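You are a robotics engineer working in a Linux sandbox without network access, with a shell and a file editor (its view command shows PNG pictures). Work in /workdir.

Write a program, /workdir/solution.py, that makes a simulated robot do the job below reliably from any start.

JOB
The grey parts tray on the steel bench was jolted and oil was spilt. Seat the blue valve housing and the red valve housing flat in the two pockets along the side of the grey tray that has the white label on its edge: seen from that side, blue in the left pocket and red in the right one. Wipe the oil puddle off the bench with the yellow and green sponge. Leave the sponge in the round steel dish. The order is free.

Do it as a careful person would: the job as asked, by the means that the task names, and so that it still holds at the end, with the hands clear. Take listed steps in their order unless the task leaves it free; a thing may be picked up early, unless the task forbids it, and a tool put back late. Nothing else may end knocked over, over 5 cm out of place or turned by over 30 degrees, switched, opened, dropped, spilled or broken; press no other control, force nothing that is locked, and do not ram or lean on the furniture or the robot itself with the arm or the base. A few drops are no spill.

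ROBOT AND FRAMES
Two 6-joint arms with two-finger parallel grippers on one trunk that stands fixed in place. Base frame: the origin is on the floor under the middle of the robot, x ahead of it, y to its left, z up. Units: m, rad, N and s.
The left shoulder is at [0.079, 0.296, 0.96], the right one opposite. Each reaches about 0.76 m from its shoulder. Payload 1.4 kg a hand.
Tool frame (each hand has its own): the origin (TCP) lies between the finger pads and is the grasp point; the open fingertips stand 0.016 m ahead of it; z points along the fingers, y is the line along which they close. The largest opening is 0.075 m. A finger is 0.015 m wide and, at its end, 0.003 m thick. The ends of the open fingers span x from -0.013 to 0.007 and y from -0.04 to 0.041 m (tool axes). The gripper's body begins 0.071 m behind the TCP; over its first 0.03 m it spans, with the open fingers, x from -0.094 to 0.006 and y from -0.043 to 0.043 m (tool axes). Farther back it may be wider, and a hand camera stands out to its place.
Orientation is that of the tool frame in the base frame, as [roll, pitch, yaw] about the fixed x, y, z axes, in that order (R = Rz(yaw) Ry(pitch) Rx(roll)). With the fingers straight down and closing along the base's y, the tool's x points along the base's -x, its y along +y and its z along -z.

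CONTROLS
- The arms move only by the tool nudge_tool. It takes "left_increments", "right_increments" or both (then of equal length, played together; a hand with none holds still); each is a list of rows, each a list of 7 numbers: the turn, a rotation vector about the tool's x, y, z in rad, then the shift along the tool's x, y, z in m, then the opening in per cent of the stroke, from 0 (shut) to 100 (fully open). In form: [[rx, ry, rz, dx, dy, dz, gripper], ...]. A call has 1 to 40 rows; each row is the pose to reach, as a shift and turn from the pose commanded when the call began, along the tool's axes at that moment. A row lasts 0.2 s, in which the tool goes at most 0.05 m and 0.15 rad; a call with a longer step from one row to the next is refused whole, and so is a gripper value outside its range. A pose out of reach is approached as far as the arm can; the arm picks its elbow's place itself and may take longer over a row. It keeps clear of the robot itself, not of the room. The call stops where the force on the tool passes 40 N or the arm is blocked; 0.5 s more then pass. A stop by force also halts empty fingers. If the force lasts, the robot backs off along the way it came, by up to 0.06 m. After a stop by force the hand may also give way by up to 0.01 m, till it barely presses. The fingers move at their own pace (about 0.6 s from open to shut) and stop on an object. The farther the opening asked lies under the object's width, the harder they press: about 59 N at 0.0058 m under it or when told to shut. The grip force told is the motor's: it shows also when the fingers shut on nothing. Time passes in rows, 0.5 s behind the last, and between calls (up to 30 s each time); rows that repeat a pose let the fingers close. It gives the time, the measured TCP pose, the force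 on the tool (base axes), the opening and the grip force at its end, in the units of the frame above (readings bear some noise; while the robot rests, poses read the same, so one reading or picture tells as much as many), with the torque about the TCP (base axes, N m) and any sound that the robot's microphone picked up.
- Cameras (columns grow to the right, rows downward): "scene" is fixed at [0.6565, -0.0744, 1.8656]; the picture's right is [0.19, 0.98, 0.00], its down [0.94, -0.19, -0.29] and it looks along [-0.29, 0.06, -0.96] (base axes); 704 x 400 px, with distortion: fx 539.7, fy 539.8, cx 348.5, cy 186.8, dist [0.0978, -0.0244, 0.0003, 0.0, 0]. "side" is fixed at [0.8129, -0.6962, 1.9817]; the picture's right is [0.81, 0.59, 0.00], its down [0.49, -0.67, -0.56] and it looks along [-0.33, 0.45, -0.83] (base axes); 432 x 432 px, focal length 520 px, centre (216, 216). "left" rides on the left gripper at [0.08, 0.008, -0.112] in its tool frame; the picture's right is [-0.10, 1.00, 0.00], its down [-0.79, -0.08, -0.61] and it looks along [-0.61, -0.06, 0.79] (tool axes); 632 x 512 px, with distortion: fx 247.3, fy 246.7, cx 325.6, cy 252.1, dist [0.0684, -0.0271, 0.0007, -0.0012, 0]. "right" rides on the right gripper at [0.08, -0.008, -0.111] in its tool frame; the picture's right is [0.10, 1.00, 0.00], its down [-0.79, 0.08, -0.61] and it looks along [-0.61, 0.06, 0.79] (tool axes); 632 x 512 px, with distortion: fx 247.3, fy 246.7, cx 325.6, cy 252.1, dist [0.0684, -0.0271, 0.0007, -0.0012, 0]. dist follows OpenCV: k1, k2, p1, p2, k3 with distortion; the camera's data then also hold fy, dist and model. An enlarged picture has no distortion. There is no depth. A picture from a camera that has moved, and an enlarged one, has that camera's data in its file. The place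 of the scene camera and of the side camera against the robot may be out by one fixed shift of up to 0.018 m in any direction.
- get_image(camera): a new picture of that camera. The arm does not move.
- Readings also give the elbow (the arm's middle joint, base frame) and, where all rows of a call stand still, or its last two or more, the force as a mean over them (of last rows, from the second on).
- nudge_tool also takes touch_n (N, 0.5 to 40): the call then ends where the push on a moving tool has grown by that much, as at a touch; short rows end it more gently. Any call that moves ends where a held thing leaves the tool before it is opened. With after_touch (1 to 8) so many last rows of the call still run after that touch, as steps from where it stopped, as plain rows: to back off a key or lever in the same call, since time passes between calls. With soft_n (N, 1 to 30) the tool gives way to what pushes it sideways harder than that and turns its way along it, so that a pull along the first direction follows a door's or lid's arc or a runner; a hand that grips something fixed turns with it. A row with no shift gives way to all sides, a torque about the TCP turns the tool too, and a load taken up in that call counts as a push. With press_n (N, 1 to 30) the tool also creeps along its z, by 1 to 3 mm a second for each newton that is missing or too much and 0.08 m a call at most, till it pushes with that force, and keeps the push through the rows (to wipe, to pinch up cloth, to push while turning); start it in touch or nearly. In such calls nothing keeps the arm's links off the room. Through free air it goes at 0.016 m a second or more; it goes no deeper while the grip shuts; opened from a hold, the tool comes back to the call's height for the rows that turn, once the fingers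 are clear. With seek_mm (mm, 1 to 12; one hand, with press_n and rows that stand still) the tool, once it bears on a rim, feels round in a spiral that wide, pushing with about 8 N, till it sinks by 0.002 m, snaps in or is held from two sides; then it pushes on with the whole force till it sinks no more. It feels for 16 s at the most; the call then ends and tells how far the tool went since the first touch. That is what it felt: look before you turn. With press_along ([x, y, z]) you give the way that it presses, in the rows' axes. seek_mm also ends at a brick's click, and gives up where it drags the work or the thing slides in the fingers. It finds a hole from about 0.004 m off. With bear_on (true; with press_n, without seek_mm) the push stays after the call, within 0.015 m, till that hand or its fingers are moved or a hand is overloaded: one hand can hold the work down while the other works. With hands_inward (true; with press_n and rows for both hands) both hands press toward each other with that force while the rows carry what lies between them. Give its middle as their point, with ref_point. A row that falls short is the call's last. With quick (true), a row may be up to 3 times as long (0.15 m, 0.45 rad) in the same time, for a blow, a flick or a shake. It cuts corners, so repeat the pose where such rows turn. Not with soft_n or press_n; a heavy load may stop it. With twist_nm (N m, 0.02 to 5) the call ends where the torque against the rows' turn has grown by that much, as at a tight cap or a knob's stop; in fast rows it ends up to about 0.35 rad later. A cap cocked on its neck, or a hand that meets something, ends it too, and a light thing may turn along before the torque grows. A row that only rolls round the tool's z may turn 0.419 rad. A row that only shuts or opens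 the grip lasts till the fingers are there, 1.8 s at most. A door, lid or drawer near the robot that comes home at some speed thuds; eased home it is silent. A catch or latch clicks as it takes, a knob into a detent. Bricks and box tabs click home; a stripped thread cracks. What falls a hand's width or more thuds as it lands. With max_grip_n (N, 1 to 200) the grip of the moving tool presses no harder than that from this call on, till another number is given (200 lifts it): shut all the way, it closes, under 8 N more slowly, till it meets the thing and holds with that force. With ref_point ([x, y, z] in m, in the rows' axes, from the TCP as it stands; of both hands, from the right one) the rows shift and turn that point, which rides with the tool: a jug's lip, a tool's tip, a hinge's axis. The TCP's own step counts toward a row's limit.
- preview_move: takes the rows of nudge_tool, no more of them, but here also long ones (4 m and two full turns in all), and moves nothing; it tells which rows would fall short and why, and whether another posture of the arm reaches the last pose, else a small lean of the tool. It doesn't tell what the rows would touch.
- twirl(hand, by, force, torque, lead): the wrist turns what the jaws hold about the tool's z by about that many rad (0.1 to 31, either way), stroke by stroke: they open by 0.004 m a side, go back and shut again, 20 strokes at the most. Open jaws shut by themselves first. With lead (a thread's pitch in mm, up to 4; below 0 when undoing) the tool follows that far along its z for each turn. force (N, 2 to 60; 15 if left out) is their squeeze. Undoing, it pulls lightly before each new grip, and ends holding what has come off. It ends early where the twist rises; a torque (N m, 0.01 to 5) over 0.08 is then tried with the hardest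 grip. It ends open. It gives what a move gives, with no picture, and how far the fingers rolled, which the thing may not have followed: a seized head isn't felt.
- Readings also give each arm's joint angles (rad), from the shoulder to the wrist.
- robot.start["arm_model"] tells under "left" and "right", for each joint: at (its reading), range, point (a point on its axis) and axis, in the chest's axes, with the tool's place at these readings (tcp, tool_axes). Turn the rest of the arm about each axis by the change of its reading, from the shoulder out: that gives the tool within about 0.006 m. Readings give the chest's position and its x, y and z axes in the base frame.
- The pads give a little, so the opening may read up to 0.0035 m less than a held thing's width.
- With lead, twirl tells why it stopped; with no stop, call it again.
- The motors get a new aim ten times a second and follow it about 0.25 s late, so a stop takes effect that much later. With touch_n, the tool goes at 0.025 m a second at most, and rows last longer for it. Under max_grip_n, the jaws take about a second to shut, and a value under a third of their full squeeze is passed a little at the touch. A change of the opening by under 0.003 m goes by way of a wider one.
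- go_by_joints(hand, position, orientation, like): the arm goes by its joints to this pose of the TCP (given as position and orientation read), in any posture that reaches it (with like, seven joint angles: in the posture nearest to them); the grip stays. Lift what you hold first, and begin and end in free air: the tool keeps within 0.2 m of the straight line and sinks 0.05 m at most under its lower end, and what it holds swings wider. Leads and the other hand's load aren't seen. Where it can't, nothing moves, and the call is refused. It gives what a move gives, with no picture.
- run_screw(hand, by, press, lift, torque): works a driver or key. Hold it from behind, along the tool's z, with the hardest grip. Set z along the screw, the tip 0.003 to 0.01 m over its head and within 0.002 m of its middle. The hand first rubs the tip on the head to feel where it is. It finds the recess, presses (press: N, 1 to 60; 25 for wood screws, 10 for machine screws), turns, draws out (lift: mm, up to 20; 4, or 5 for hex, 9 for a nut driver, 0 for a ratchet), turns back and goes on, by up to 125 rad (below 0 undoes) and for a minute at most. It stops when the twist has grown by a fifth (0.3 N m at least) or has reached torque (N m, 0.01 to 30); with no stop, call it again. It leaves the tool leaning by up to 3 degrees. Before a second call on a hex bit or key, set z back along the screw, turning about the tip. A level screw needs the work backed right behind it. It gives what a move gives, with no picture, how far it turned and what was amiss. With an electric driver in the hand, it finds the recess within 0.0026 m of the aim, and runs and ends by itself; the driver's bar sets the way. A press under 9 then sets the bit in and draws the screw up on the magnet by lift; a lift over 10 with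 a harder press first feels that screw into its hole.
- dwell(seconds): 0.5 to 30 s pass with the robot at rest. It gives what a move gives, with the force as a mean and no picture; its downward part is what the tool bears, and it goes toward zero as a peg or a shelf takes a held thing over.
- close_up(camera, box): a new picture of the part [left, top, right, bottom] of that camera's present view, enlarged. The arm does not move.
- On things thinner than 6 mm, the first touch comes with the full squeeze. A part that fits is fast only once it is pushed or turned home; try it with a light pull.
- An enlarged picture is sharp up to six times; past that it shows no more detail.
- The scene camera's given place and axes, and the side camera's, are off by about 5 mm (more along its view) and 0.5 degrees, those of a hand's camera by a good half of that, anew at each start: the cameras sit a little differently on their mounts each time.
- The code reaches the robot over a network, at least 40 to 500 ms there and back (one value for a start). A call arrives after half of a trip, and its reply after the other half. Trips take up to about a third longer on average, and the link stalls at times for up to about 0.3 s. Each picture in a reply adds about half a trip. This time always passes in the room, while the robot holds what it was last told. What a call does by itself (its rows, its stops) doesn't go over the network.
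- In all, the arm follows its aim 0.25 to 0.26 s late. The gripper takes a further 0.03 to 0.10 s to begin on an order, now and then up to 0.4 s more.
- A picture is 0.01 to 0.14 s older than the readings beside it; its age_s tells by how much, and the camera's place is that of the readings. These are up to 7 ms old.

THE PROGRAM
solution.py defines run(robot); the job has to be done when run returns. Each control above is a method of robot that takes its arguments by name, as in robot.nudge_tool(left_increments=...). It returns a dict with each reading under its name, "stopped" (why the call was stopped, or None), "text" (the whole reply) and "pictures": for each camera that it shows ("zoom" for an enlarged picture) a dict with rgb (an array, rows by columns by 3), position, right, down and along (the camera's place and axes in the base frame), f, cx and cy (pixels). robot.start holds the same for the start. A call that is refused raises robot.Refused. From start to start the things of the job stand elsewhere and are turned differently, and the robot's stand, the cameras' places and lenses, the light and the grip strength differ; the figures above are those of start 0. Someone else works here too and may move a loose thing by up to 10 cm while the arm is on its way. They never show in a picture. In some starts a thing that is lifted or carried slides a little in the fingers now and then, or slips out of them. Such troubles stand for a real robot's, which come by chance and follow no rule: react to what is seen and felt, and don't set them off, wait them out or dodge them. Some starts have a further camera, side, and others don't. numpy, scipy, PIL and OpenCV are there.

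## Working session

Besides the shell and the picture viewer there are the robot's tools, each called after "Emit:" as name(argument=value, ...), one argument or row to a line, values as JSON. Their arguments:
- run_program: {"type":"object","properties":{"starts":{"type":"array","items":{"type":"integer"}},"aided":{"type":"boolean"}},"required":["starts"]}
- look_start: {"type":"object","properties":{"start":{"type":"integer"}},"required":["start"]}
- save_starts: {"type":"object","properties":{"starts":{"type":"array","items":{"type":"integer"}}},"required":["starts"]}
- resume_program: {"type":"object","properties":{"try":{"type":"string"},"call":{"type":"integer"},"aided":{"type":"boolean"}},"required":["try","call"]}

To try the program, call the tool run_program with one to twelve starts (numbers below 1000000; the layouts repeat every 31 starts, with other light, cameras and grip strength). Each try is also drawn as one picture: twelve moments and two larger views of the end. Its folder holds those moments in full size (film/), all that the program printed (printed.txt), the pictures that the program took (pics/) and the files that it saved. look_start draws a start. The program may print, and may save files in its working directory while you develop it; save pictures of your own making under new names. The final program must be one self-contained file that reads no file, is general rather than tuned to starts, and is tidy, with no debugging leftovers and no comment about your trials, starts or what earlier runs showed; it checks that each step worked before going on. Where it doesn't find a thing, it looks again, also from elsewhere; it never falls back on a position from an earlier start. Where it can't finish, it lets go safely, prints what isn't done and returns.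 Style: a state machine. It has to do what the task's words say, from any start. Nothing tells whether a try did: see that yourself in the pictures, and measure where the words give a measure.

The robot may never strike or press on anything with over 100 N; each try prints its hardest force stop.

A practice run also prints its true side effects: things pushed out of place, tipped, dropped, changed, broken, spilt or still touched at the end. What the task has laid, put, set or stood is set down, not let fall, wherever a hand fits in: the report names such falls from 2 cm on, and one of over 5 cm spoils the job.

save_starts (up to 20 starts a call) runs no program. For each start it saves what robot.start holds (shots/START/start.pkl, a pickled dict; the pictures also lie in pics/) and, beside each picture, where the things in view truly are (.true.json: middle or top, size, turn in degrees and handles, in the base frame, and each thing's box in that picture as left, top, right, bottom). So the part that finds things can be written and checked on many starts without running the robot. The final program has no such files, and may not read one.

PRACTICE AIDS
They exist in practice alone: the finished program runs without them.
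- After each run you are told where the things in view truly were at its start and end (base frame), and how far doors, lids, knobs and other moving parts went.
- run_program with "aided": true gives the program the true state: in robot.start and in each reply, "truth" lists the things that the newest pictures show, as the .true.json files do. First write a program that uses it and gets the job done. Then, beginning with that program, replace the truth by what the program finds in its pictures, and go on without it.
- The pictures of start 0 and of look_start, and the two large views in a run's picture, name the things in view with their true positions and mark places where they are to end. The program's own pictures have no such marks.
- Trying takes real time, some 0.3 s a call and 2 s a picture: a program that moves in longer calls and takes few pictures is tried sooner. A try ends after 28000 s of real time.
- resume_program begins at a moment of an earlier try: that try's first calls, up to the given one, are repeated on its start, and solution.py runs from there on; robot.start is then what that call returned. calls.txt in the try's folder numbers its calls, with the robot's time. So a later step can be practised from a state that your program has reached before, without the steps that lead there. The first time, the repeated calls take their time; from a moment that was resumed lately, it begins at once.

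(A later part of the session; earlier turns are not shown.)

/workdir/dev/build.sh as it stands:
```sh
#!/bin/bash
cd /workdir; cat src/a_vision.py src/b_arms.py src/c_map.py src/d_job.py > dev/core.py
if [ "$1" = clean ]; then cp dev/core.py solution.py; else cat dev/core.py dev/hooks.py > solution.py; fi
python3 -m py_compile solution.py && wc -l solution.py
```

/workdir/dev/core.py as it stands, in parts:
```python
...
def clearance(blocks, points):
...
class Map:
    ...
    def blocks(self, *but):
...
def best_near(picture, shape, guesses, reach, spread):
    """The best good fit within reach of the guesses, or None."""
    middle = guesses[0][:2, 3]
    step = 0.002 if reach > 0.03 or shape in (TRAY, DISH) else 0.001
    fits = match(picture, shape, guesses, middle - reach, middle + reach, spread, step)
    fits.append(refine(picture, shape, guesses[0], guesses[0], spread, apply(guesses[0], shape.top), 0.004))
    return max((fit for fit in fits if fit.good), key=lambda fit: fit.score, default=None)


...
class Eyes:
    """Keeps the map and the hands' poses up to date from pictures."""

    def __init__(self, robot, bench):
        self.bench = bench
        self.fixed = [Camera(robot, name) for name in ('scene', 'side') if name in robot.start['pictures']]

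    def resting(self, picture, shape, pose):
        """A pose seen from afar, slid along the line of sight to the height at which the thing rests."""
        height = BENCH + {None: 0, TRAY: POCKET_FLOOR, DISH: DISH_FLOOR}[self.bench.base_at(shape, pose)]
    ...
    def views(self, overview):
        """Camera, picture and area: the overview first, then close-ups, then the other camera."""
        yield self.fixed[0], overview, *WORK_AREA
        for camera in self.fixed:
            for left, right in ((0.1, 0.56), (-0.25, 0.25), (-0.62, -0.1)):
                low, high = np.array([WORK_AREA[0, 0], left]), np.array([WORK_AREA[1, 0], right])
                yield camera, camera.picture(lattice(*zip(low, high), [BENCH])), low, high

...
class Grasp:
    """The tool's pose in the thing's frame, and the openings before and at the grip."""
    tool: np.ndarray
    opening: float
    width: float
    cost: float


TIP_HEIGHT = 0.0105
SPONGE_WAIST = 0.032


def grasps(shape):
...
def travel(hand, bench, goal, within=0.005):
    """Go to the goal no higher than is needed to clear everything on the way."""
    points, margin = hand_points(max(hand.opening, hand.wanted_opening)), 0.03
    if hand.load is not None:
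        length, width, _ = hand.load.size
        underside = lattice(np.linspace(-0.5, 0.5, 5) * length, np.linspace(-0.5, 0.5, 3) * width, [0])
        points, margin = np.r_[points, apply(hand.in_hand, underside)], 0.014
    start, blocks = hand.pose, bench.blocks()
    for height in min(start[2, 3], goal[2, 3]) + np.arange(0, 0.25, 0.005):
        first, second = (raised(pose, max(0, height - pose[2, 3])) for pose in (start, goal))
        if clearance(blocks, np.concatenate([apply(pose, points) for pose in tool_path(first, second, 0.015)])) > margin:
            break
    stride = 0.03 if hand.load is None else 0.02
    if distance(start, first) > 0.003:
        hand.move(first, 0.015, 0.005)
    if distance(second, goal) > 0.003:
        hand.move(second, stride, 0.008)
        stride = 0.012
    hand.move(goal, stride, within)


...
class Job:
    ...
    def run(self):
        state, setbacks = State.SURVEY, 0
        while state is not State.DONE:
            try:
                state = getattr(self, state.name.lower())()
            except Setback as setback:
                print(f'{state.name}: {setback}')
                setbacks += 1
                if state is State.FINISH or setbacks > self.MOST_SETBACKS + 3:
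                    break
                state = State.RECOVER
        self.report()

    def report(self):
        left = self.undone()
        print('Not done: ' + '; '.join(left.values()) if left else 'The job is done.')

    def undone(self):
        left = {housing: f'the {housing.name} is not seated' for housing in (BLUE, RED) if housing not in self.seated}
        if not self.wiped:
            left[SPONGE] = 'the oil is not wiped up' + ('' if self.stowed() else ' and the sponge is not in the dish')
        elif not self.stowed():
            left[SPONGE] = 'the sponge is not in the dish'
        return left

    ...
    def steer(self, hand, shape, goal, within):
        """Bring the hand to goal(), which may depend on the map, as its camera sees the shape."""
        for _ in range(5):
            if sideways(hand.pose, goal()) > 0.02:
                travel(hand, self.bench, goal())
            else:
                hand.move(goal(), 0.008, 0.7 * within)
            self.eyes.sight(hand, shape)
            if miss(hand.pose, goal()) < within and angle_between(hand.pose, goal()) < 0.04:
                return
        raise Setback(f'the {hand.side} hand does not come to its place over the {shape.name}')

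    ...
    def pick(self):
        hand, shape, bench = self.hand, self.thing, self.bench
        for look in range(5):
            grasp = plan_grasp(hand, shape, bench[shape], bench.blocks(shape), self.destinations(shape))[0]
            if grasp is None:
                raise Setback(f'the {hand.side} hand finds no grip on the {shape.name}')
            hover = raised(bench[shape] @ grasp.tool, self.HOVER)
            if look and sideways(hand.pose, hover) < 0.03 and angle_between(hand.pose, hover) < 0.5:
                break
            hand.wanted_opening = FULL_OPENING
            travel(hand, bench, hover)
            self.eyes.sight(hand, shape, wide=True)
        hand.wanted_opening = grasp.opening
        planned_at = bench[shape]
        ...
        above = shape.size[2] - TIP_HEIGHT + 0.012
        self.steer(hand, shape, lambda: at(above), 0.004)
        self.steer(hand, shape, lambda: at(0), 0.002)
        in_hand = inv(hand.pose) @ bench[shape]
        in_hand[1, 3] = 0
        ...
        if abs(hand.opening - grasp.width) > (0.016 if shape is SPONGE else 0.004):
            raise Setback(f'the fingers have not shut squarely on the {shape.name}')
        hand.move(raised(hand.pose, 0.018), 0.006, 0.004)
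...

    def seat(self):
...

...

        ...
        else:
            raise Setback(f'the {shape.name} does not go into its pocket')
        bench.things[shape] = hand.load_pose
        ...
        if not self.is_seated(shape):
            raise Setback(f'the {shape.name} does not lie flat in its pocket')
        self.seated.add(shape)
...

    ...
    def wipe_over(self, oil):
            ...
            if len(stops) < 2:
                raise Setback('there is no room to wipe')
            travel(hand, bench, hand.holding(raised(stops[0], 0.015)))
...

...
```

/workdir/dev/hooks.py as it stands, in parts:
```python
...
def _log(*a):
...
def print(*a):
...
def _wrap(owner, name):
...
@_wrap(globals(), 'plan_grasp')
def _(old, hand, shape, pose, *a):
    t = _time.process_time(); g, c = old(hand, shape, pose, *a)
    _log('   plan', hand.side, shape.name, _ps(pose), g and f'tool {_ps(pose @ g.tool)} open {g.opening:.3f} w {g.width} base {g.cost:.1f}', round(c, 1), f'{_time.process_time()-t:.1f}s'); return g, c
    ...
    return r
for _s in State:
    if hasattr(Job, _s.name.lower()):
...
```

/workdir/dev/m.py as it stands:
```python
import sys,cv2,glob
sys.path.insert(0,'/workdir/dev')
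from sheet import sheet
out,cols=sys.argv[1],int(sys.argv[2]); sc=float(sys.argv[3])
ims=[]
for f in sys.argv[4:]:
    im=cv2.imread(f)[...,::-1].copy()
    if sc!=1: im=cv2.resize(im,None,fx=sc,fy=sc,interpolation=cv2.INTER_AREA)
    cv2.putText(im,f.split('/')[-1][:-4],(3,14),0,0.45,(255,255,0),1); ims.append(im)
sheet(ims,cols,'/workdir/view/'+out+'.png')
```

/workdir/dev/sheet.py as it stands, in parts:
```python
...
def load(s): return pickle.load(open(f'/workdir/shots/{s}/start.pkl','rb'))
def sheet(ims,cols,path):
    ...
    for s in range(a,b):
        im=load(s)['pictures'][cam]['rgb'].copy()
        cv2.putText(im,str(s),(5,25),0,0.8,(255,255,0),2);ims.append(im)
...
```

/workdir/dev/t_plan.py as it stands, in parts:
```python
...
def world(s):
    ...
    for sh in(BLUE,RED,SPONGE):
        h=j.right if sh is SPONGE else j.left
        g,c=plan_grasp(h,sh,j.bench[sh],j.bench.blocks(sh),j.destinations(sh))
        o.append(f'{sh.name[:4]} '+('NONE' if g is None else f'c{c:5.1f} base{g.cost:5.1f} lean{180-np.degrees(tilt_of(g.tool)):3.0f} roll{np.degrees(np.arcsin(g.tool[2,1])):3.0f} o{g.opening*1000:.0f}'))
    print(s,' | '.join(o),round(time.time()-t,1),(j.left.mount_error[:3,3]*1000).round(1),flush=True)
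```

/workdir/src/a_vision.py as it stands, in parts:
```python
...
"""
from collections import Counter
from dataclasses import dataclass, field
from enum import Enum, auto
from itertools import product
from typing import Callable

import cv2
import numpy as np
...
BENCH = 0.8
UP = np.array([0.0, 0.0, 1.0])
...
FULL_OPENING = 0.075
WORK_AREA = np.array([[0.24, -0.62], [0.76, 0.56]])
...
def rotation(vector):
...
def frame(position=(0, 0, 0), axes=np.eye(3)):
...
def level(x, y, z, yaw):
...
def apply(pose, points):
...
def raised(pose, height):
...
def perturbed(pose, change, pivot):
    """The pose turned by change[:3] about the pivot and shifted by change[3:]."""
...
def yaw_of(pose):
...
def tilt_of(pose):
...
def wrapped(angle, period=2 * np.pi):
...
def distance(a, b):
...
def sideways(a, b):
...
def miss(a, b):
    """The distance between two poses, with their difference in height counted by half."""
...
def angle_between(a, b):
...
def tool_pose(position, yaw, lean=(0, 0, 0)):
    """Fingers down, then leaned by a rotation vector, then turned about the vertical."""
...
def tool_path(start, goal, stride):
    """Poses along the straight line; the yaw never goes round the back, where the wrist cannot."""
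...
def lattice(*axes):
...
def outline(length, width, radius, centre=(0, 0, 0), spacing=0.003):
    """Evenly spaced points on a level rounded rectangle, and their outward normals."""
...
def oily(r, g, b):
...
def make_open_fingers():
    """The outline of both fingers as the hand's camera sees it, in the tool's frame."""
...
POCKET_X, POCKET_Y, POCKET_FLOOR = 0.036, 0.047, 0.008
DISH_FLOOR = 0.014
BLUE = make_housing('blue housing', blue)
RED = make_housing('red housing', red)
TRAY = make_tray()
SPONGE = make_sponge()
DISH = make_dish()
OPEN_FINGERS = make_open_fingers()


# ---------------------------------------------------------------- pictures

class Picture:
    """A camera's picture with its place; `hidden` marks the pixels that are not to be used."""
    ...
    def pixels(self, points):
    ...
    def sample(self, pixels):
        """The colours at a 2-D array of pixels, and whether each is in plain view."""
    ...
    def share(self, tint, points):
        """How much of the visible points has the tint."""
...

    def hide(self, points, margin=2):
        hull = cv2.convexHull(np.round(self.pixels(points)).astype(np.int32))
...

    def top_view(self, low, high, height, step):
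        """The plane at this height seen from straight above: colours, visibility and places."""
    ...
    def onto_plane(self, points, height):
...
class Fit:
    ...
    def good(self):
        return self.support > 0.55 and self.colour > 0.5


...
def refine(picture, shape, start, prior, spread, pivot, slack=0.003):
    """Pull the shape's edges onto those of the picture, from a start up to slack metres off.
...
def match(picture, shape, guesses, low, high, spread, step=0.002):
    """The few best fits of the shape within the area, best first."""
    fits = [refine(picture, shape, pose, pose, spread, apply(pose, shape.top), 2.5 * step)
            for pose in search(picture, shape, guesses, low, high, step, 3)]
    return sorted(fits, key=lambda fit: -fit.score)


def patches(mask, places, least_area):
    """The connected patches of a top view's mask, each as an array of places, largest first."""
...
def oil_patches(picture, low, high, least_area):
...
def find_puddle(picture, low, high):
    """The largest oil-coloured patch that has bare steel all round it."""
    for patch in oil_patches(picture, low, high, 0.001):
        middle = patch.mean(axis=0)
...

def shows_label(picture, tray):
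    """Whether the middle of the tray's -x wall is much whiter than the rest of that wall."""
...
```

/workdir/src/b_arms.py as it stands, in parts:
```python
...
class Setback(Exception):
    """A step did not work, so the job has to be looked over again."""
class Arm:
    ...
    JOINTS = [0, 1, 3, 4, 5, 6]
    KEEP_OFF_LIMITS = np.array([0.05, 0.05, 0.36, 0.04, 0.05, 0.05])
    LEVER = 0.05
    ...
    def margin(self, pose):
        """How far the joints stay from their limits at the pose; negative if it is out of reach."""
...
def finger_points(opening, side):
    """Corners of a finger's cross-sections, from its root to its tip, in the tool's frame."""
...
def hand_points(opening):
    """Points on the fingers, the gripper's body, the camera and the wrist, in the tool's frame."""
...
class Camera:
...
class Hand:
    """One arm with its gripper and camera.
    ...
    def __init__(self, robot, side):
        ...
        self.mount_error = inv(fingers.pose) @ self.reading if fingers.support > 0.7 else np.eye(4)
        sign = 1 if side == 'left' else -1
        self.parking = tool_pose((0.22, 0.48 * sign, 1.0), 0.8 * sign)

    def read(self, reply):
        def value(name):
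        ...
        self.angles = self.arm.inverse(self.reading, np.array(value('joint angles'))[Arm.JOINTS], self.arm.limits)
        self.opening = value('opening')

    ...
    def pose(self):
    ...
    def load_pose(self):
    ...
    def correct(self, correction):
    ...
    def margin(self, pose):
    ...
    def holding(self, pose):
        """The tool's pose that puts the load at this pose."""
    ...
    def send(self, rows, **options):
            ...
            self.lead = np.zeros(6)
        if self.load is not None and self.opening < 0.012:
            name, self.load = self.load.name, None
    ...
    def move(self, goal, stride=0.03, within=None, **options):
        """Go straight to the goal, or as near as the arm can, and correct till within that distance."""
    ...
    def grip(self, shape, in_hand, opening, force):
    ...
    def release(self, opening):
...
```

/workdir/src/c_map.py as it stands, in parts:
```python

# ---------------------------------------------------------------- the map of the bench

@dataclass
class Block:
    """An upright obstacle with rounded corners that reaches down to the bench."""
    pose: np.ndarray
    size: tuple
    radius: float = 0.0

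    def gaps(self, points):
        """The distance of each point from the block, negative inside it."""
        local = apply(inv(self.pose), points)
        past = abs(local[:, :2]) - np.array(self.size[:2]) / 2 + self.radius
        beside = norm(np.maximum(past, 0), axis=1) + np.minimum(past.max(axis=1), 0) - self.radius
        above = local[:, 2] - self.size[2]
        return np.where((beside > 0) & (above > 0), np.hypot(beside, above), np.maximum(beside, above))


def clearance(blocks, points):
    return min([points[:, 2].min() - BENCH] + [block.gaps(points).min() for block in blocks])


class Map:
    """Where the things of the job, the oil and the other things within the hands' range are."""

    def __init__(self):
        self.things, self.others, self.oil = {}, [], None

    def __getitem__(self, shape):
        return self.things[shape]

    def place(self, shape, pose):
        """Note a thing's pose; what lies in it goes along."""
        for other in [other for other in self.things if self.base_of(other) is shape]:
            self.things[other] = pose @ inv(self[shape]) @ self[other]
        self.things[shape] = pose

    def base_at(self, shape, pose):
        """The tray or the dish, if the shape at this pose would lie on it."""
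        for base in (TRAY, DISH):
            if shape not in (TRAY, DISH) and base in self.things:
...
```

View /workdir/view/a.png

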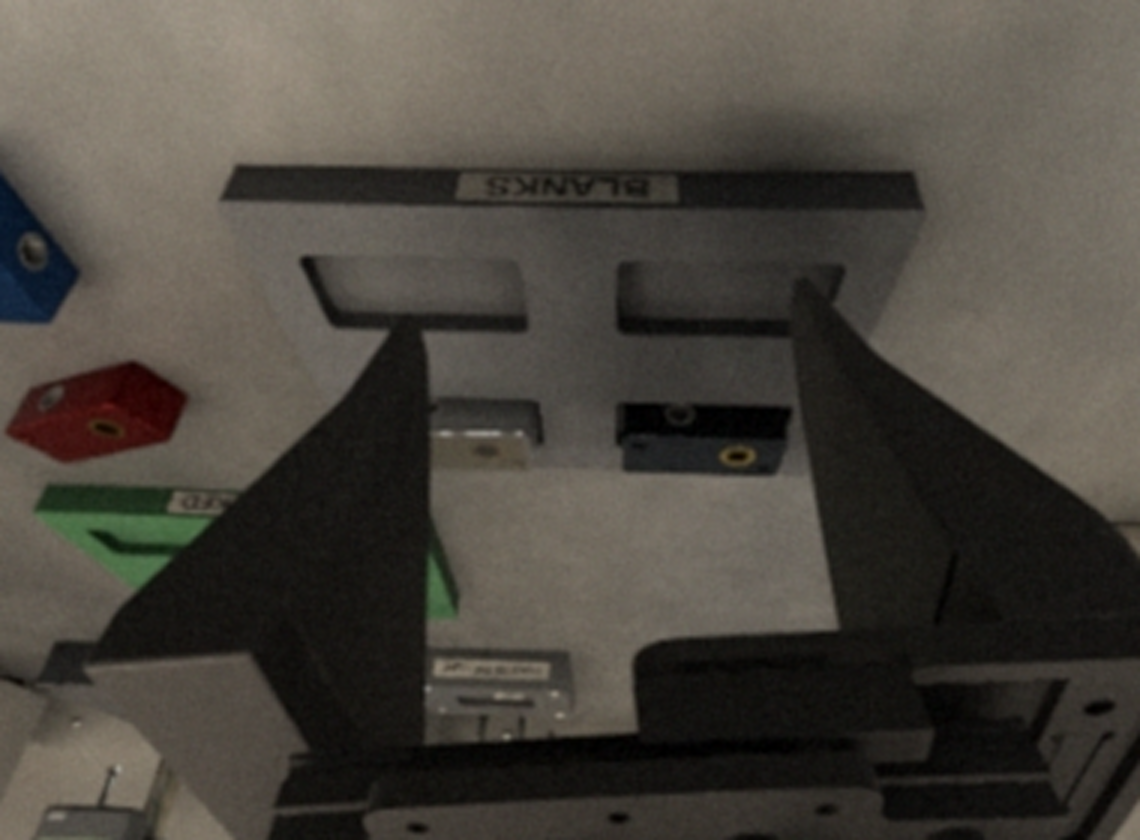

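```bash
cd /workdir/dev && cat > t_far2.py <<'EOF'
from t_plan import *
for s in(12,30,0,9):
    j=world(s); p=j.bench[SPONGE]; print(s,p[:2,3],np.degrees(yaw_of(p)).round(), 'green tray',j.bench.others[0].pose[:2,3],'reader',j.bench.others[1].pose[:2,3],'red',j.bench[RED][:2,3])
    for h in(j.right,j.left):
      for along in (0,0.025,-0.025):
        best=[]
        for roll in sorted(range(-48,49,4),key=abs):
          for turn,pitch in product((0,2),range(-48,49,6)):
            tool=tool_pose((0,0,0),turn*np.pi/2,np.radians([roll,pitch,0]))
            pad=apply(tool,(-0.002,0,0.008)); tool[:3,3]=-pad[0]+along,-pad[1],0.03
            if h.margin(p@tool)>=0:
                pts=apply(p@tool,hand_points(0.075)); best.append((roll,pitch,turn,round(clearance(j.bench.blocks(SPONGE),pts),3)))
          if best: break
        print('   ',h.side,along,best)
EOF
python3 t_far2.py; cd ..; python3 dev/m.py a 2 1 shots/12/pics/*scene.png shots/30/pics/*scene.png shots/12/pics/*side.png shots/30/pics/*side.png 2>&1 | tail -1; ls shots/12/pics shots/30/pics
```

```text
12 [ 0.618 -0.081] 102.0 green tray [0.712 0.1  ] reader [ 0.724 -0.199] red [0.536 0.1  ]
    right 0 [(-16, -48, 0, np.float64(0.006)), (-16, -42, 0, np.float64(0.006)), (-16, -36, 0, np.float64(0.006)), (-16, -30, 0, np.float64(0.005)), (-16, -24, 0, np.float64(0.005)), (-16, -18, 0, np.float64(0.004))]
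    right 0.025 [(-16, -48, 0, np.float64(0.006)), (-16, -42, 0, np.float64(0.006)), (-16, -36, 0, np.float64(0.006)), (-16, -30, 0, np.float64(0.005)), (-16, -24, 0, np.float64(0.005))]
    right -0.025 [(-16, -48, 0, np.float64(0.002)), (-16, -42, 0, np.float64(0.004)), (-16, -36, 0, np.float64(0.006)), (-16, -30, 0, np.float64(0.005)), (-16, -24, 0, np.float64(0.005)), (-16, -18, 0, np.float64(0.004)), (-16, -12, 0, np.float64(0.004))]
    left 0 [(12, -48, 2, np.float64(0.009))]
    left 0.025 [(8, -48, 2, np.float64(0.005))]
    left -0.025 [(20, -48, 2, np.float64(0.003))]
30 [ 0.653 -0.073] -107.0 green tray [0.762 0.1  ] reader [ 0.774 -0.199] red [0.62  0.105]
    right 0 [(-4, -48, 2, np.float64(0.014))]
    right 0.025 [(-4, -48, 2, np.float64(0.008)), (-4, -42, 2, np.float64(0.014))]
    right -0.025 [(-8, -48, 2, np.float64(0.011))]
    left 0 [(36, -48, 0, np.float64(-0.011)), (36, -42, 0, np.float64(-0.003)), (36, -36, 0, np.float64(-0.004))]
    left 0.025 [(36, -48, 0, np.float64(-0.011)), (36, -42, 0, np.float64(-0.003))]
    left -0.025 [(36, -48, 0, np.float64(-0.014)), (36, -42, 0, np.float64(-0.009)), (36, -36, 0, np.float64(-0.004)), (36, -30, 0, np.float64(-0.004))]
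0 [0.557 0.019] 172.0 green tray [0.712 0.15 ] reader [ 0.724 -0.149] red [0.529 0.125]
    right 0 [(0, -48, 2, np.float64(0.016)), (0, -42, 2, np.float64(0.016)), (0, -36, 2, np.float64(0.016)), (0, -30, 2, np.float64(0.015))]
    right 0.025 [(0, -48, 2, np.float64(0.016)), (0, -42, 2, np.float64(0.016)), (0, -36, 2, np.float64(0.016)), (0, -30, 2, np.float64(0.015))]
    right -0.025 [(0, -48, 2, np.float64(0.016)), (0, -42, 2, np.float64(0.016)), (0, -36, 2, np.float64(0.016))]
    left 0 [(0, -48, 2, np.float64(0.016)), (0, -42, 2, np.float64(0.016)), (0, -36, 2, np.float64(0.016)), (0, -30, 2, np.float64(0.015)), (0, -24, 2, np.float64(0.015))]
    left 0.025 [(0, -48, 2, np.float64(0.016)), (0, -42, 2, np.float64(0.016)), (0, -36, 2, np.float64(0.016)), (0, -30, 2, np.float64(0.015)), (0, -24, 2, np.float64(0.015)), (0, -18, 2, np.float64(0.014))]
    left -0.025 [(0, -48, 2, np.float64(0.016)), (0, -42, 2, np.float64(0.016)), (0, -36, 2, np.float64(0.016)), (0, -30, 2, np.float64(0.015))]
9 [0.569 0.021] -125.0 green tray [0.712 0.15 ] reader [ 0.724 -0.149] red [0.536 0.165]
    right 0 [(0, -48, 2, np.float64(0.016)), (0, -42, 2, np.float64(0.016)), (0, -36, 2, np.float64(0.016)), (0, -30, 2, np.float64(0.015))]
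    right 0.025 [(0, -48, 2, np.float64(0.016)), (0, -42, 2, np.float64(0.016)), (0, -36, 2, np.float64(0.016)), (0, -30, 2, np.float64(0.015)), (0, -24, 2, np.float64(0.015))]
    right -0.025 [(0, -48, 2, np.float64(0.016)), (0, -42, 2, np.float64(0.016)), (0, -36, 2, np.float64(0.016))]
    left 0 [(-12, -48, 2, np.float64(0.009)), (-12, -42, 2, np.float64(0.009)), (-12, -36, 2, np.float64(0.008)), (-12, -30, 2, np.float64(0.008)), (-12, -24, 2, np.float64(0.007)), (-12, -18, 2, np.float64(0.006))]
    left 0.025 [(-12, -36, 2, np.float64(0.008)), (-12, -30, 2, np.float64(0.008)), (-12, -24, 2, np.float64(0.007)), (-12, -18, 2, np.float64(0.006)), (-12, -12, 2, np.float64(0.006))]
    left -0.025 [(-12, -48, 2, np.float64(0.009)), (-12, -42, 2, np.float64(0.009)), (-12, -36, 2, np.float64(0.008)), (-12, -30, 2, np.float64(0.008)), (-12, -24, 2, np.float64(0.007))]
shots/12/pics:
000_left.json
000_left.png
000_left.true.json
000_right.json
000_right.png
000_right.true.json
000_scene.json
000_scene.png
000_scene.true.json
000_side.json
000_side.png
000_side.true.json

shots/30/pics:
000_left.json
000_left.png
000_left.true.json
000_right.json
000_right.png
000_right.true.json
000_scene.json
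000_scene.png
000_scene.true.json
000_side.json
000_side.png
000_side.true.json
```

```bash
cd /workdir/dev && cat > t_oil2.py <<'EOF'
from t_plan import *
from sheet import sheet
ims=[]
for s in (0,3,7,12,18,19,21,25,30):
    st=load(s); p=Picture(st['pictures']['scene']); pud=find_puddle(p,*WORK_AREA)
    if pud is None:
        j=world(s); c=j.bench[TRAY][:2,3]+(-0.06,-0.42)
    else: c=pud[:,:2].mean(0)
    for cam in ('scene','side','right'):
        if cam not in st['pictures']: ims+= [np.zeros((200,200,3),np.uint8)]*2; continue
        p=Picture(st['pictures'][cam]); v,seen,pl=p.top_view(c-0.1,c+0.1,BENCH,0.001)
        v=cv2.GaussianBlur(v,(0,0),1.6)
        im=np.clip(v,0,255).astype(np.uint8).copy(); cv2.putText(im,f'{s} {cam}',(2,12),0,0.45,(255,0,0),1)
        ims+=[im[:200,:200],(oily(*v.transpose(2,0,1))*255).astype(np.uint8)[:200,:200]]
sheet(ims,6,'/workdir/view/a.png')
EOF
python3 t_oil2.py
```

```text
(no output)
```

View /workdir/view/a.png

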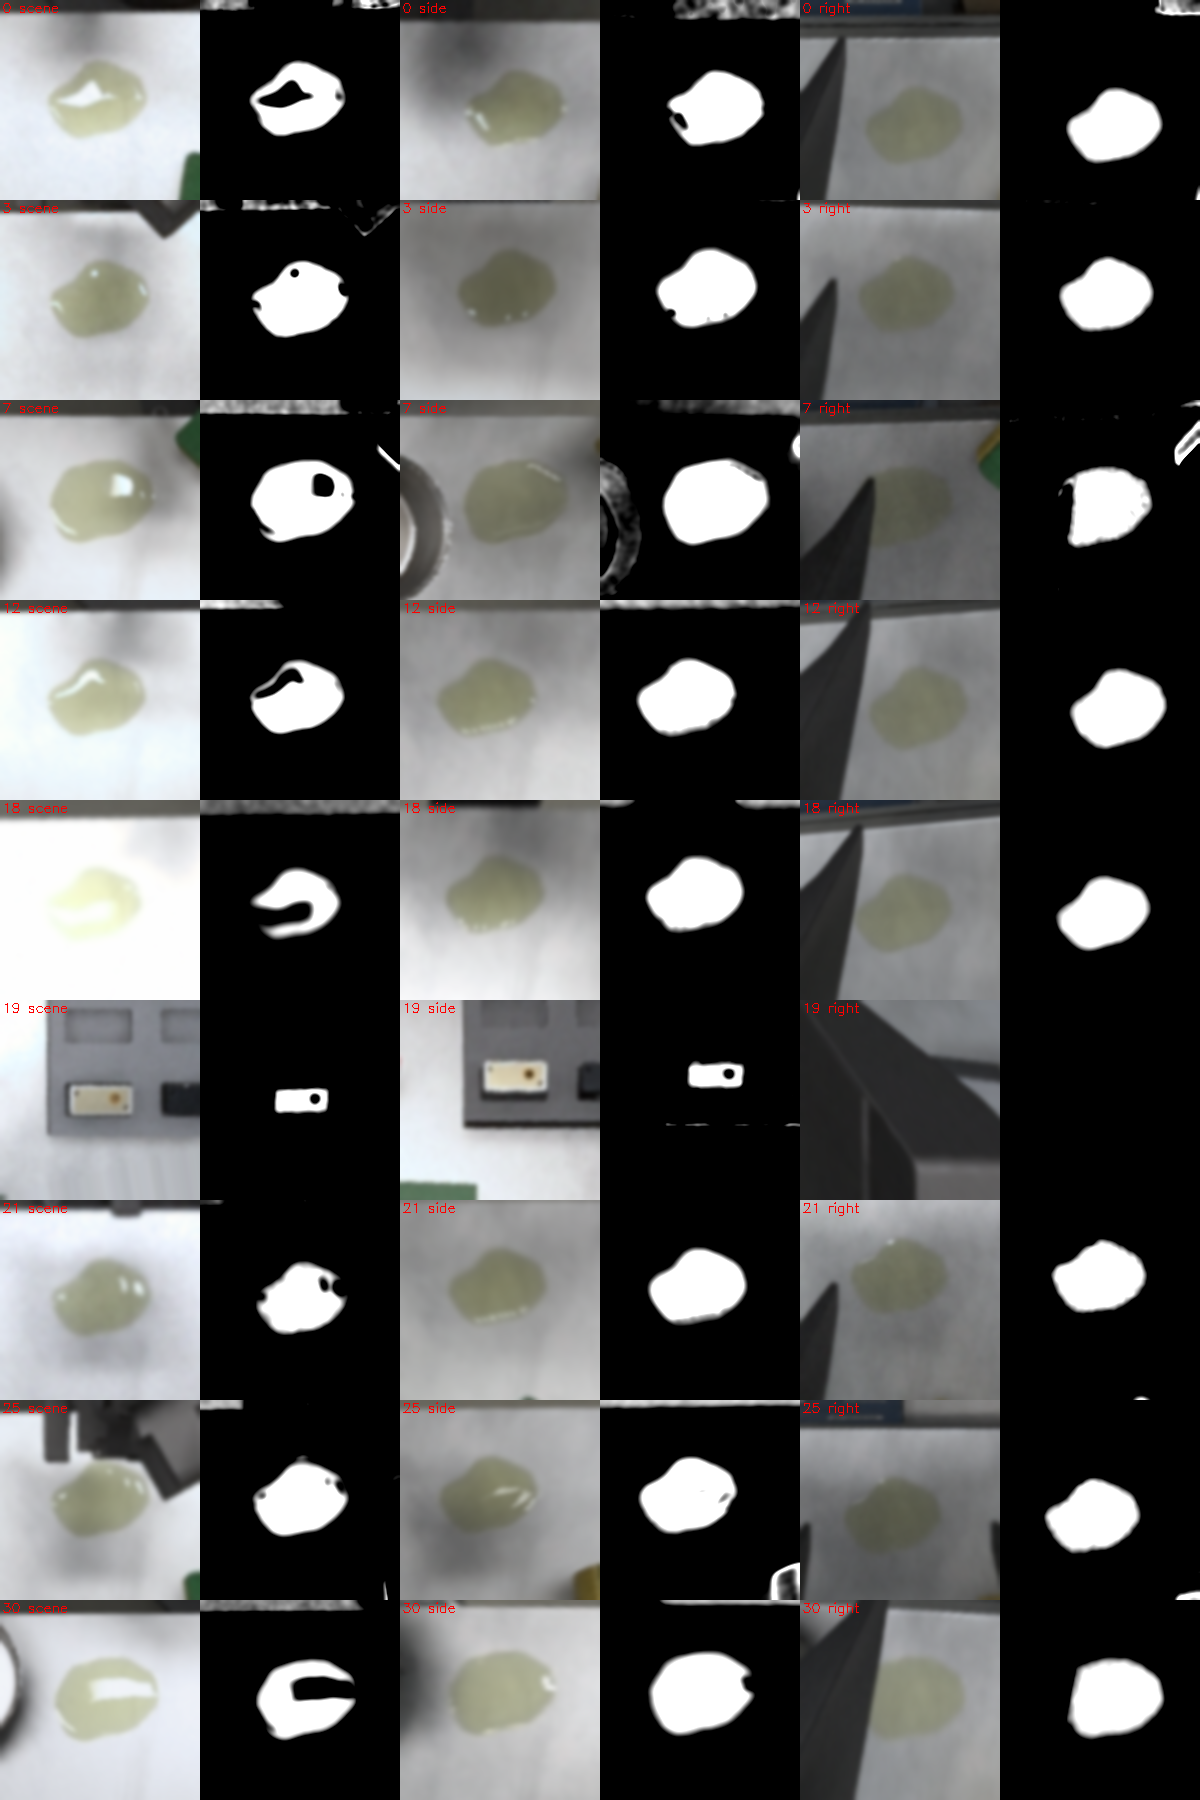

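```bash
cd /workdir && cp -r src src_v1 && python3 - <<'EOF'
import re
def sub(path, old, new):
    s=open(path).read(); assert s.count(old)==1,(path,old,s.count(old)); open(path,'w').write(s.replace(old,new))
A='src/a_vision.py'; B='src/b_arms.py'; C='src/c_map.py'
sub(A,'''from collections import Counter
from dataclasses import dataclass, field
from enum import Enum, auto
from itertools''','''from collections import Counter
from contextlib import suppress
from copy import copy
from dataclasses import dataclass, field, replace
from enum import Enum, auto
from functools import lru_cache
from itertools''')
sub(A,"self.colour > 0.5","self.colour > 0.35")
sub(A,"for pose in search(picture, shape, guesses, low, high, step, 3)]","for pose in search(picture, shape, guesses, low, high, step, 3 + len(guesses) // 20)]")
sub(A,"oil_patches(picture, low, high, 0.001)","oil_patches(picture, low, high, 0.002)")
sub(A,'''    def hide(self, points, margin=2):''','''    def without(self, *solids):
        """The same picture with these solids, each given by its corners, masked as well."""
        picture = copy(self)
        picture.hidden = self.hidden.copy()
        for corners in solids:
            picture.hide(corners)
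        return picture

    def hide(self, points, margin=2):''')
sub(B,"KEEP_OFF_LIMITS = np.array([0.05, 0.05, 0.36,","KEEP_OFF_LIMITS = np.array([0.05, 0.05, 0.43,")
sub(B,"self.opening = value('opening')","self.opening, self.squeeze = value('opening'), value('grasp_force')")
sub(B,"if self.load is not None and self.opening < 0.012:","if self.load is not None and (self.opening < 0.012 or self.squeeze < 2):")
open(C,'w').write('''

# ---------------------------------------------------------------- the map of the bench

@dataclass
class Block:
    """An upright obstacle with rounded corners that stands on the bench; hollow if it has a wall."""
    pose: np.ndarray
    size: tuple
    radius: float = 0.0
    wall: float = np.inf

    def gaps(self, points):
        """The distance of each point from the block, negative inside it."""
        local = apply(inv(self.pose), points)
        past = abs(local[:, :2]) - np.array(self.size[:2]) / 2 + self.radius
        beside = norm(np.maximum(past, 0), axis=1) + np.minimum(past.max(axis=1), 0) - self.radius
        beside = np.maximum(beside, -beside - self.wall)
        above = local[:, 2] - self.size[2]
        return np.where((beside > 0) & (above > 0), np.hypot(beside, above), np.maximum(beside, above))


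def clearance(blocks, points):
    return min([points[:, 2].min() - BENCH] + [block.gaps(points).min() for block in blocks])


class Map:
    """Where the things of the job, the oil and the other things within the hands' range are."""

    def __init__(self):
        self.things, self.others, self.oil = {}, [], None

    def __getitem__(self, shape):
        return self.things[shape]

    def __contains__(self, shape):
        return shape in self.things

    def place(self, shape, pose):
        """Note a thing's pose; what lies in it goes along."""
        for other in [other for other in self.things if self.base_of(other) is shape]:
            self.things[other] = pose @ inv(self[shape]) @ self[other]
        self.things[shape] = pose

    def base_at(self, shape, pose):
        """The tray or the dish, if the shape at this pose would lie on it."""
        for base in (TRAY, DISH):
            if shape not in (TRAY, DISH) and base in self:
                if Block(self[base], (*base.size[:2], 1), base.radius).gaps(apply(pose, shape.corners())).min() < -0.003:
                    return base
        return None

    def base_of(self, shape):
        return self.base_at(shape, self[shape])

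    def showing(self, shape, pose):
        """The shape without its lower edges where they are sunk in the tray or the dish."""
        base = self.base_at(shape, pose)
        if base and pose[2, 3] < BENCH + base.size[2]:
            return replace(shape, edges=shape.edges[shape.edges[:, 0, 2] > 0.01])
        return shape

    def pocket(self, housing):
        """The pose of the housing when it is seated."""
        return self[TRAY] @ level(-POCKET_X, POCKET_Y if housing is BLUE else -POCKET_Y, POCKET_FLOOR, np.pi / 2)

    def blanks(self):
        """The poses of the two other housings, which fill the tray's far pockets."""
        if TRAY not in self:
            return []
        return [self[TRAY] @ level(POCKET_X, y, POCKET_FLOOR, np.pi / 2) for y in (-POCKET_Y, POCKET_Y)]

    def blocks(self, *but):
        blocks = [Block(pose, shape.size, shape.radius) for shape, pose in self.things.items() if shape not in (DISH, *but)]
        if DISH in self:
            blocks.append(Block(self[DISH], DISH.size, DISH.radius, wall=0.012))
            blocks.append(Block(self[DISH], (*DISH.size[:2], DISH_FLOOR), DISH.radius))
        return blocks + [Block(pose, BLUE.size) for pose in self.blanks()] + self.others

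    def solids(self, *but):
        """The corners of the things, to mask them in pictures."""
        return [apply(pose, shape.corners(0.002)) for shape, pose in self.things.items() if shape not in but]

    def free_spots(self, shape):
        """Places amid the known things, hence on the bench, with room for the shape at any turn."""
        known = np.concatenate(self.solids())
        low, high = known.min(axis=0) + 0.04, known.max(axis=0) - 0.04
        spots = lattice(np.arange(low[0], high[0], 0.02), np.arange(low[1], high[1], 0.02), [BENCH + 0.005])
        room = np.min([block.gaps(spots) for block in self.blocks(shape)], axis=0)
        if self.oil is not None:
            room = np.minimum(room, norm(spots[:, None] - self.oil[::5], axis=2).min(axis=1) + 0.015)
        return spots[room > norm(shape.size[:2]) / 2 + 0.02, :2]

    def note_others(self, picture):
        """Outline the green tray with its parts and the tall teal code reader."""
        self.others = []
        for tint, seen_at, height, least_area in ((green, 0.016, 0.045, 0.004), (teal, 0.155, 0.17, 0.001)):
            view, seen, places = picture.top_view(WORK_AREA[0], WORK_AREA[1] + (0.1, 0), BENCH + seen_at, 0.003)
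            for patch in patches(seen & (tint(*view.transpose(2, 0, 1)) > 0.4), places, least_area):
                middle, size, degrees = cv2.minAreaRect(patch[:, :2].astype(np.float32))
                self.others.append(Block(level(*middle, BENCH, np.radians(degrees)), (*size, height)))
''')
EOF
cat > src/d_job.py <<'EOF'


# ---------------------------------------------------------------- seeing

# How far a fit may turn and shift from its guess: standard deviations about and along x, y, z.
FROM_AFAR = np.array([0.003, 0.003, 0.1, 0.02, 0.02, 0.02])
FROM_HAND = np.array([0.06, 0.06, 0.1, 0.01, 0.01, 0.01])
ANY_LEAN = np.array([0.2, 0.2, 0.1, 0.01, 0.01, 0.01])


def turned(pose, yaws):
    return [pose @ level(0, 0, 0, yaw) for yaw in yaws]


def about(pose, shape):
    """The pose and a few slight turns of it."""
    return turned(pose, [0.0] if shape is DISH else np.radians([0, -4, 4, -8, 8]))


def leaned(poses, lean, pivot):
    """The poses, and each of them leaned about the pivot in eight directions."""
    leans = lattice((0, -lean, lean), (0, -lean, lean), *[[0]] * 4)
    return [perturbed(pose, change, pivot) for change in leans for pose in poses]


def best_near(picture, shape, guesses, reach, spread):
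    """The best good fit within reach of the guesses, or None."""
    middle = guesses[0][:2, 3]
    step = 0.002 if reach > 0.03 or shape in (TRAY, DISH) else 0.001
    fits = match(picture, shape, guesses, middle - reach, middle + reach, spread, step)
    fits.append(refine(picture, shape, guesses[0], guesses[0], spread, apply(guesses[0], shape.top), 0.004))
    return max((fit for fit in fits if fit.good), key=lambda fit: fit.score, default=None)


class Eyes:
    """Keeps the map and the hands' poses up to date from pictures."""
    STRIPS = ((0.1, 0.56), (-0.25, 0.25), (-0.62, -0.1))

    def __init__(self, robot, bench):
        self.bench = bench
        self.fixed = [Camera(robot, name) for name in ('scene', 'side') if name in robot.start['pictures']]

    def survey(self):
        """Map the bench with the fixed cameras, dropping from the map what they do not show."""
        bench, overview = self.bench, self.fixed[0].picture()
        for shape in THINGS:
            if not (self.confirm(overview, shape) or any(self.spot(shape, *view) for view in self.views(overview))):
                bench.things.pop(shape, None)
        bench.note_others(overview.without(*bench.solids()))
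        if bench.oil is None:
            any(self.spot_oil(*view) for view in self.views(overview))

    def views(self, overview):
        """Camera, picture and area: the overview first, then close-ups, then the other camera."""
        yield self.fixed[0], overview, *WORK_AREA
        for camera, strip in product(self.fixed, self.STRIPS):
            low, high = np.c_[WORK_AREA[:, 0], strip]
            yield camera, camera.picture(lattice(*zip(low, high), [BENCH])), low, high

    def note_resting(self, picture, shape, pose):
        """Map a pose seen from afar, slid along the line of sight to the height at which the thing rests."""
        height = BENCH + {None: 0, TRAY: POCKET_FLOOR, DISH: DISH_FLOOR}[self.bench.base_at(shape, pose)]
        place = picture.onto_plane(apply(pose, shape.top), height + shape.size[2])
        self.bench.things[shape] = level(*place[:2], height, yaw_of(pose))

    def confirm(self, picture, shape):
        """Whether the thing still lies about where the map has it."""
        if shape not in self.bench:
            return False
        fit = best_near(picture, shape, about(self.bench[shape], shape), 0.02, FROM_AFAR)
        if fit is None or fit.support < 0.7:
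            return False
        self.note_resting(picture, shape, fit.pose)
        return True

    def spot(self, shape, camera, picture, low, high):
        """Whether the shape shows within the area, and in a close-up too."""
        spread = FROM_AFAR if camera in self.fixed else FROM_HAND
        blanks = [] if shape is TRAY else self.bench.blanks()
        guesses = turned(level(*(low + high) / 2, BENCH, 0), shape.yaws)
        for candidate in match(picture, shape, guesses, low, high, spread):
            if candidate.support > 0.4 and all(sideways(candidate.pose, blank) > 0.015 for blank in blanks):
                close = camera.picture(apply(candidate.pose, shape.corners(0.04)))
                fit = best_near(close, shape, about(candidate.pose, shape), 0.01, spread)
                if fit:
                    self.note_resting(close, shape, fit.pose)
                    return True
        return False

    def spot_oil(self, camera, picture, low, high):
        """Whether the puddle shows within the area."""
        puddle = find_puddle(picture.without(*self.bench.solids()), low, high)
        if puddle is not None:
            self.bench.oil = max(puddle, self.oil_near(camera, puddle), key=len)
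        return puddle is not None

    def oil_near(self, camera, puddle):
        """The places with oil that a close-up shows at and beside the puddle's place."""
        low, high = puddle[:, :2].min(axis=0) - (0.015, 0.06), puddle[:, :2].max(axis=0) + (0.04, 0.08)
        picture = camera.picture(lattice(*zip(low, high), [BENCH])).without(*self.bench.solids())
        return np.concatenate([np.empty((0, 3)), *oil_patches(picture, low, high, 2e-5)])

    def sight(self, hand, shape, wide=False):
        """Look at a thing, and at what it lies on, with the hand's camera.

        A close look that fails is followed by a wide one, which also finds a thing that was moved.
        """
        bench = self.bench
        picture = hand.picture(None if wide else apply(hand.pose, lattice((-0.045, 0.06), (-0.06, 0.06), [0.02])))
        if hand.load is not None:
            self.sight_load(hand, picture)
        for thing in filter(None, (bench.base_of(shape), shape)):
            fit = self.find(hand, picture, thing, wide)
            if fit is None and wide:
                raise Setback(f'the {hand.side} camera does not show the {thing.name}')
            if fit is None:
                return self.sight(hand, shape, True)
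            if bench.base_at(thing, fit.pose) is None and tilt_of(fit.pose) < 0.17:
                picture.pose = self.register(hand, thing, fit.pose) @ picture.pose
            else:
                bench.place(thing, fit.pose)

    def find(self, hand, picture, shape, wide):
        """The best fit in a hand's picture, trying ever looser guesses until one is clearly right."""
        bench, known = self.bench, self.bench[shape]
        if shape in (TRAY, DISH):
            picture = picture.without(*bench.solids(TRAY, DISH))
        if bench.base_of(shape) is None:
            spread, lean, pivot = FROM_HAND, 0.07, hand.pose[:3, 3]
        else:
            spread, lean, pivot = ANY_LEAN, 0.25, known[:3, 3]
        attempts = [(about(known, shape), 0.04 if wide else 0.015)]
        if wide:
            attempts.append((leaned(about(known, shape), lean, pivot), 0.04))
            attempts.append((turned(level(*known[:3, 3], 0), shape.yaws), 0.13))
        fits = []
        for guesses, reach in attempts:
            fits += filter(None, [best_near(picture, bench.showing(shape, known), guesses, reach, spread)])
            if fits and fits[-1].support > 0.8:
                break
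        return max(fits, key=lambda fit: fit.score, default=None)

    def register(self, hand, shape, seen):
        """Learn the hand's error from a thing that stands flat on the bench; returns the correction.

        A misfit too large to be the hand's means that the thing has been moved.
        """
        known = self.bench[shape]
        flat = perturbed(seen, np.r_[np.cross(seen[:3, 2], UP), 0, 0, 0], hand.pose[:3, 3])
        turn = wrapped(yaw_of(flat) - yaw_of(known), np.pi)
        if sideways(flat, known) < hand.doubt and abs(turn) < 0.14:
            pose = level(*known[:2, 3], BENCH, yaw_of(flat) - turn)
        else:
            pose = level(*flat[:2, 3], BENCH, yaw_of(flat))
        correction = pose @ inv(seen)
        self.bench.place(shape, pose)
        hand.correct(correction)
        return correction

    def sight_load(self, hand, picture):
        """Measure how the load sits in the fingers, then mask it in the picture."""
        load = hand.load
        if load is SPONGE:
            held = picture.share(green, apply(hand.load_pose, load.inside * (1, 0.5, 1))) > 0.3
        else:
            shape = self.bench.showing(load, hand.load_pose)
            swings = [hand.pose @ frame(axes=rotation((0, swing, 0))) @ hand.in_hand for swing in np.radians([0, -12, 12, -24, 24])]
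            fit = refine(picture, shape, swings[0], swings[0], ANY_LEAN, hand.pose[:3, 3], 0.004)
            if fit.support < 0.8:
                fit = max(filter(None, (fit, best_near(picture, shape, swings, 0.025, ANY_LEAN))), key=lambda fit: fit.score)
            held = fit.good
            if held:
                hand.in_hand = inv(hand.pose) @ fit.pose
        if not held:
            raise Setback(f'the {load.name} does not sit in the fingers as it should')
        picture.hide(apply(hand.load_pose, load.corners(0.006 if load is SPONGE else 0)))


# ---------------------------------------------------------------- planning

@dataclass
class Grasp:
    """The tool's pose in the thing's frame, and the openings before and at the grip."""
    tool: np.ndarray
    opening: float
    width: float
    cost: float


TIP_HEIGHT = 0.0105
SPONGE_WAIST = 0.032


@lru_cache
def grasps(shape):
    """The ways to grip the thing from above, best first, with leans that extend the arm's reach."""
    if shape is SPONGE:
        ways, most_roll = [(turn, SPONGE_WAIST, FULL_OPENING, 0) for turn in (0, 2)], 24
    else:
        length, width = shape.size[:2]
        ways, most_roll = [(turn, width, width + room, cost) for turn in (0, 2) for room, cost in ((0.026, 0), (0.014, 6))], 12
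        ways += [(turn, length, FULL_OPENING, 22) for turn in (1, 3)]
    found = []
    for (turn, width, opening, cost), pitch, roll in product(ways, range(-48, 49, 4), range(-most_roll, most_roll + 1, 4)):
        tool = tool_pose((0, 0, 0), turn * np.pi / 2, np.radians([roll, pitch, 0]))
        tips = np.r_[finger_points(width, -1), finger_points(width, 1)].reshape(-1, 3)
        pad = apply(tool, (-0.002, 0, 0.008))
        tool[:3, 3] = -pad[0], -pad[1], TIP_HEIGHT - apply(tool, tips)[:, 2].min()
        found.append(Grasp(tool, opening, width, cost + 0.5 * abs(pitch) + 0.01 * pitch ** 2 + 2.5 * abs(roll)))
    return sorted(found, key=lambda grasp: grasp.cost)


def reach_cost(hand, pose):
    margin = min(hand.margin(pose), hand.margin(raised(pose, 0.02)))
    return np.inf if margin < 0 else 120 * max(0, 0.12 - margin)


def best_place(hand, in_hand, opening, blocks, poses):
    """Of several poses for a load, the one that suits the hand best, with its cost; earlier ones are preferred."""
    best, least = poses[0], np.inf
    for rank, pose in enumerate(poses):
        tool = pose @ inv(in_hand)
        cost = 0.5 * rank + 20000 * max(0, 0.002 - clearance(blocks, apply(tool, hand_points(opening))))
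        if cost < least and (cost := cost + reach_cost(hand, tool)) < least:
            best, least = pose, cost
    return best, least


def plan_grasp(hand, shape, bench, destinations):
    """The cheapest grasp that is in reach and clear and can put the thing at a destination, with its cost."""
    best, least, blocks = None, 200.0, bench.blocks(shape)
    for grasp in grasps(shape):
        if grasp.cost >= least:
            break
        tool = bench[shape] @ grasp.tool
        gap = clearance(blocks, apply(tool, hand_points(grasp.opening)))
        cost = grasp.cost + 4000 * max(0, 0.009 - gap) + 2 * angle_between(tool, hand.pose)
        if gap > 0.002 and cost < least and (cost := cost + reach_cost(hand, tool)) < least:
            cost += best_place(hand, inv(grasp.tool), grasp.width, blocks, destinations)[1]
            if cost < least:
                best, least = grasp, cost
    return best, least


def travel(hand, bench, goal, within=0.005):
    """Go to the goal no higher than is needed to clear everything on the way."""
    points, margin = hand_points(max(hand.opening, hand.wanted_opening)), 0.03
    if hand.load is not None:
        length, width, _ = hand.load.size
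        underside = lattice(np.linspace(-0.5, 0.5, 5) * length, np.linspace(-0.5, 0.5, 3) * width, [0])
        points, margin = np.r_[points, apply(hand.in_hand, underside)], 0.014
    start, blocks = hand.pose, bench.blocks()
    for height in min(start[2, 3], goal[2, 3]) + np.arange(0, 0.25, 0.005):
        first, second = (raised(pose, max(0, height - pose[2, 3])) for pose in (start, goal))
        if clearance(blocks, np.concatenate([apply(pose, points) for pose in tool_path(first, second, 0.015)])) > margin:
            break
    stride = 0.03 if hand.load is None else 0.02
    if distance(start, first) > 0.003:
        hand.move(first, 0.015, 0.005)
    if distance(second, goal) > 0.003:
        hand.move(second, stride, 0.008)
        stride = 0.012
    hand.move(goal, stride, within)


def vantage(place, height):
    """A pose of the tool from which its camera shows the place clear of the fingers."""
    return tool_pose((place[0], place[1], BENCH + height), 0, (0, -0.3, 0))


# ---------------------------------------------------------------- the job

class State(Enum):
    SURVEY = auto()
    SEARCH = auto()
    CHOOSE = auto()
    READ_LABEL = auto()
    PICK = auto()
    SEAT = auto()
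    WIPE = auto()
    STOW = auto()
    CHECK_BENCH = auto()
    PUT_DOWN = auto()
    RECOVER = auto()
    FINISH = auto()
    DONE = auto()


class Job:
    """The state machine: each state is the method of that name, which returns the next state."""
    MOST_TRIES = 7
    MOST_SETBACKS = 24
    HOVER = 0.06

    def __init__(self, robot):
        self.bench = Map()
        self.eyes = Eyes(robot, self.bench)
        self.hands = Hand(robot, 'left'), Hand(robot, 'right')
        self.hand, self.thing, self.relay = self.hands[0], None, False
        self.tries, self.seated = Counter(), set()
        self.label_read, self.oil_left, self.bench_clean = False, None, False

    def run(self):
        state, setbacks = State.SURVEY, 0
        while state is not State.DONE:
            try:
                state = getattr(self, state.name.lower())()
            except Setback as setback:
                print(f'{state.name}: {setback}')
                setbacks += 1
                state = State.RECOVER if setbacks < self.MOST_SETBACKS else State.FINISH

    # ---- what is done and what to do

    def undone(self):
        """What is not done yet, each with the thing to pick up for it."""
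        bench = self.bench
        left = [(housing, f'the {housing.name} is not seated') for housing in (BLUE, RED) if housing not in self.seated]
        if bench.oil is None:
            left.append((None, 'the oil was not found'))
        elif not self.bench_clean:
            left.append((SPONGE, 'the oil is not wiped up'))
        if not (SPONGE in bench and DISH in bench and sideways(bench[SPONGE], bench[DISH]) < 0.022):
            left.append((SPONGE, 'the sponge is not in the dish'))
        return left

    def owner(self, base):
        """The hand on the side of the tray or the dish."""
        return self.hands[int(self.bench[base][1, 3] < 0)]

    def goals(self, shape):
        if shape is SPONGE:
            return turned(raised(self.bench[DISH], DISH_FLOOR), ANY_TURN - yaw_of(self.bench[DISH]))
        return turned(self.bench.pocket(shape), (0, np.pi))

    def handy_places(self, shape, near):
        """Free places on the bench, near a pose, where the hand that needs the thing reaches it easily."""
        spots = self.bench.free_spots(shape)
        hand = self.owner(BASES[shape]) if BASES[shape] in self.bench else self.hand
        stretch = abs(norm(spots - hand.arm.points[0, :2], axis=1) - 0.38)
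        spots = spots[np.argsort(norm(spots - near[:2, 3], axis=1) + 5 * np.maximum(stretch - 0.06, 0))]
        if not len(spots):
            raise Setback(f'there is no free place for the {shape.name}')
        return [pose for spot in spots[:12:4] for pose in turned(level(*spot, BENCH, 0), ANY_TURN)]

    def plan(self, hand, shape, relay):
        destinations = self.handy_places(shape, self.bench[shape]) if relay else self.goals(shape)
        return plan_grasp(hand, shape, self.bench, destinations)

    def best_for_load(self, poses):
        return best_place(self.hand, self.hand.in_hand, self.hand.opening, self.bench.blocks(), poses)[0]

    # ---- shared moves

    def park(self, *hands):
        for hand in hands:
            if distance(hand.pose, hand.parking) > 0.06:
                travel(hand, self.bench, hand.parking, None)

    def steer(self, shape, goal, within):
        """Bring the hand to goal(), which depends on the map, as its camera sees the shape."""
        hand = self.hand
        for _ in range(6):
            if sideways(hand.pose, goal()) > 0.02:
                travel(hand, self.bench, goal())
            else:
                hand.move(goal(), 0.008, 0.7 * within)
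            self.eyes.sight(hand, shape)
            if miss(hand.pose, goal()) < within and angle_between(hand.pose, goal()) < 0.04:
                return
            within *= 1.12
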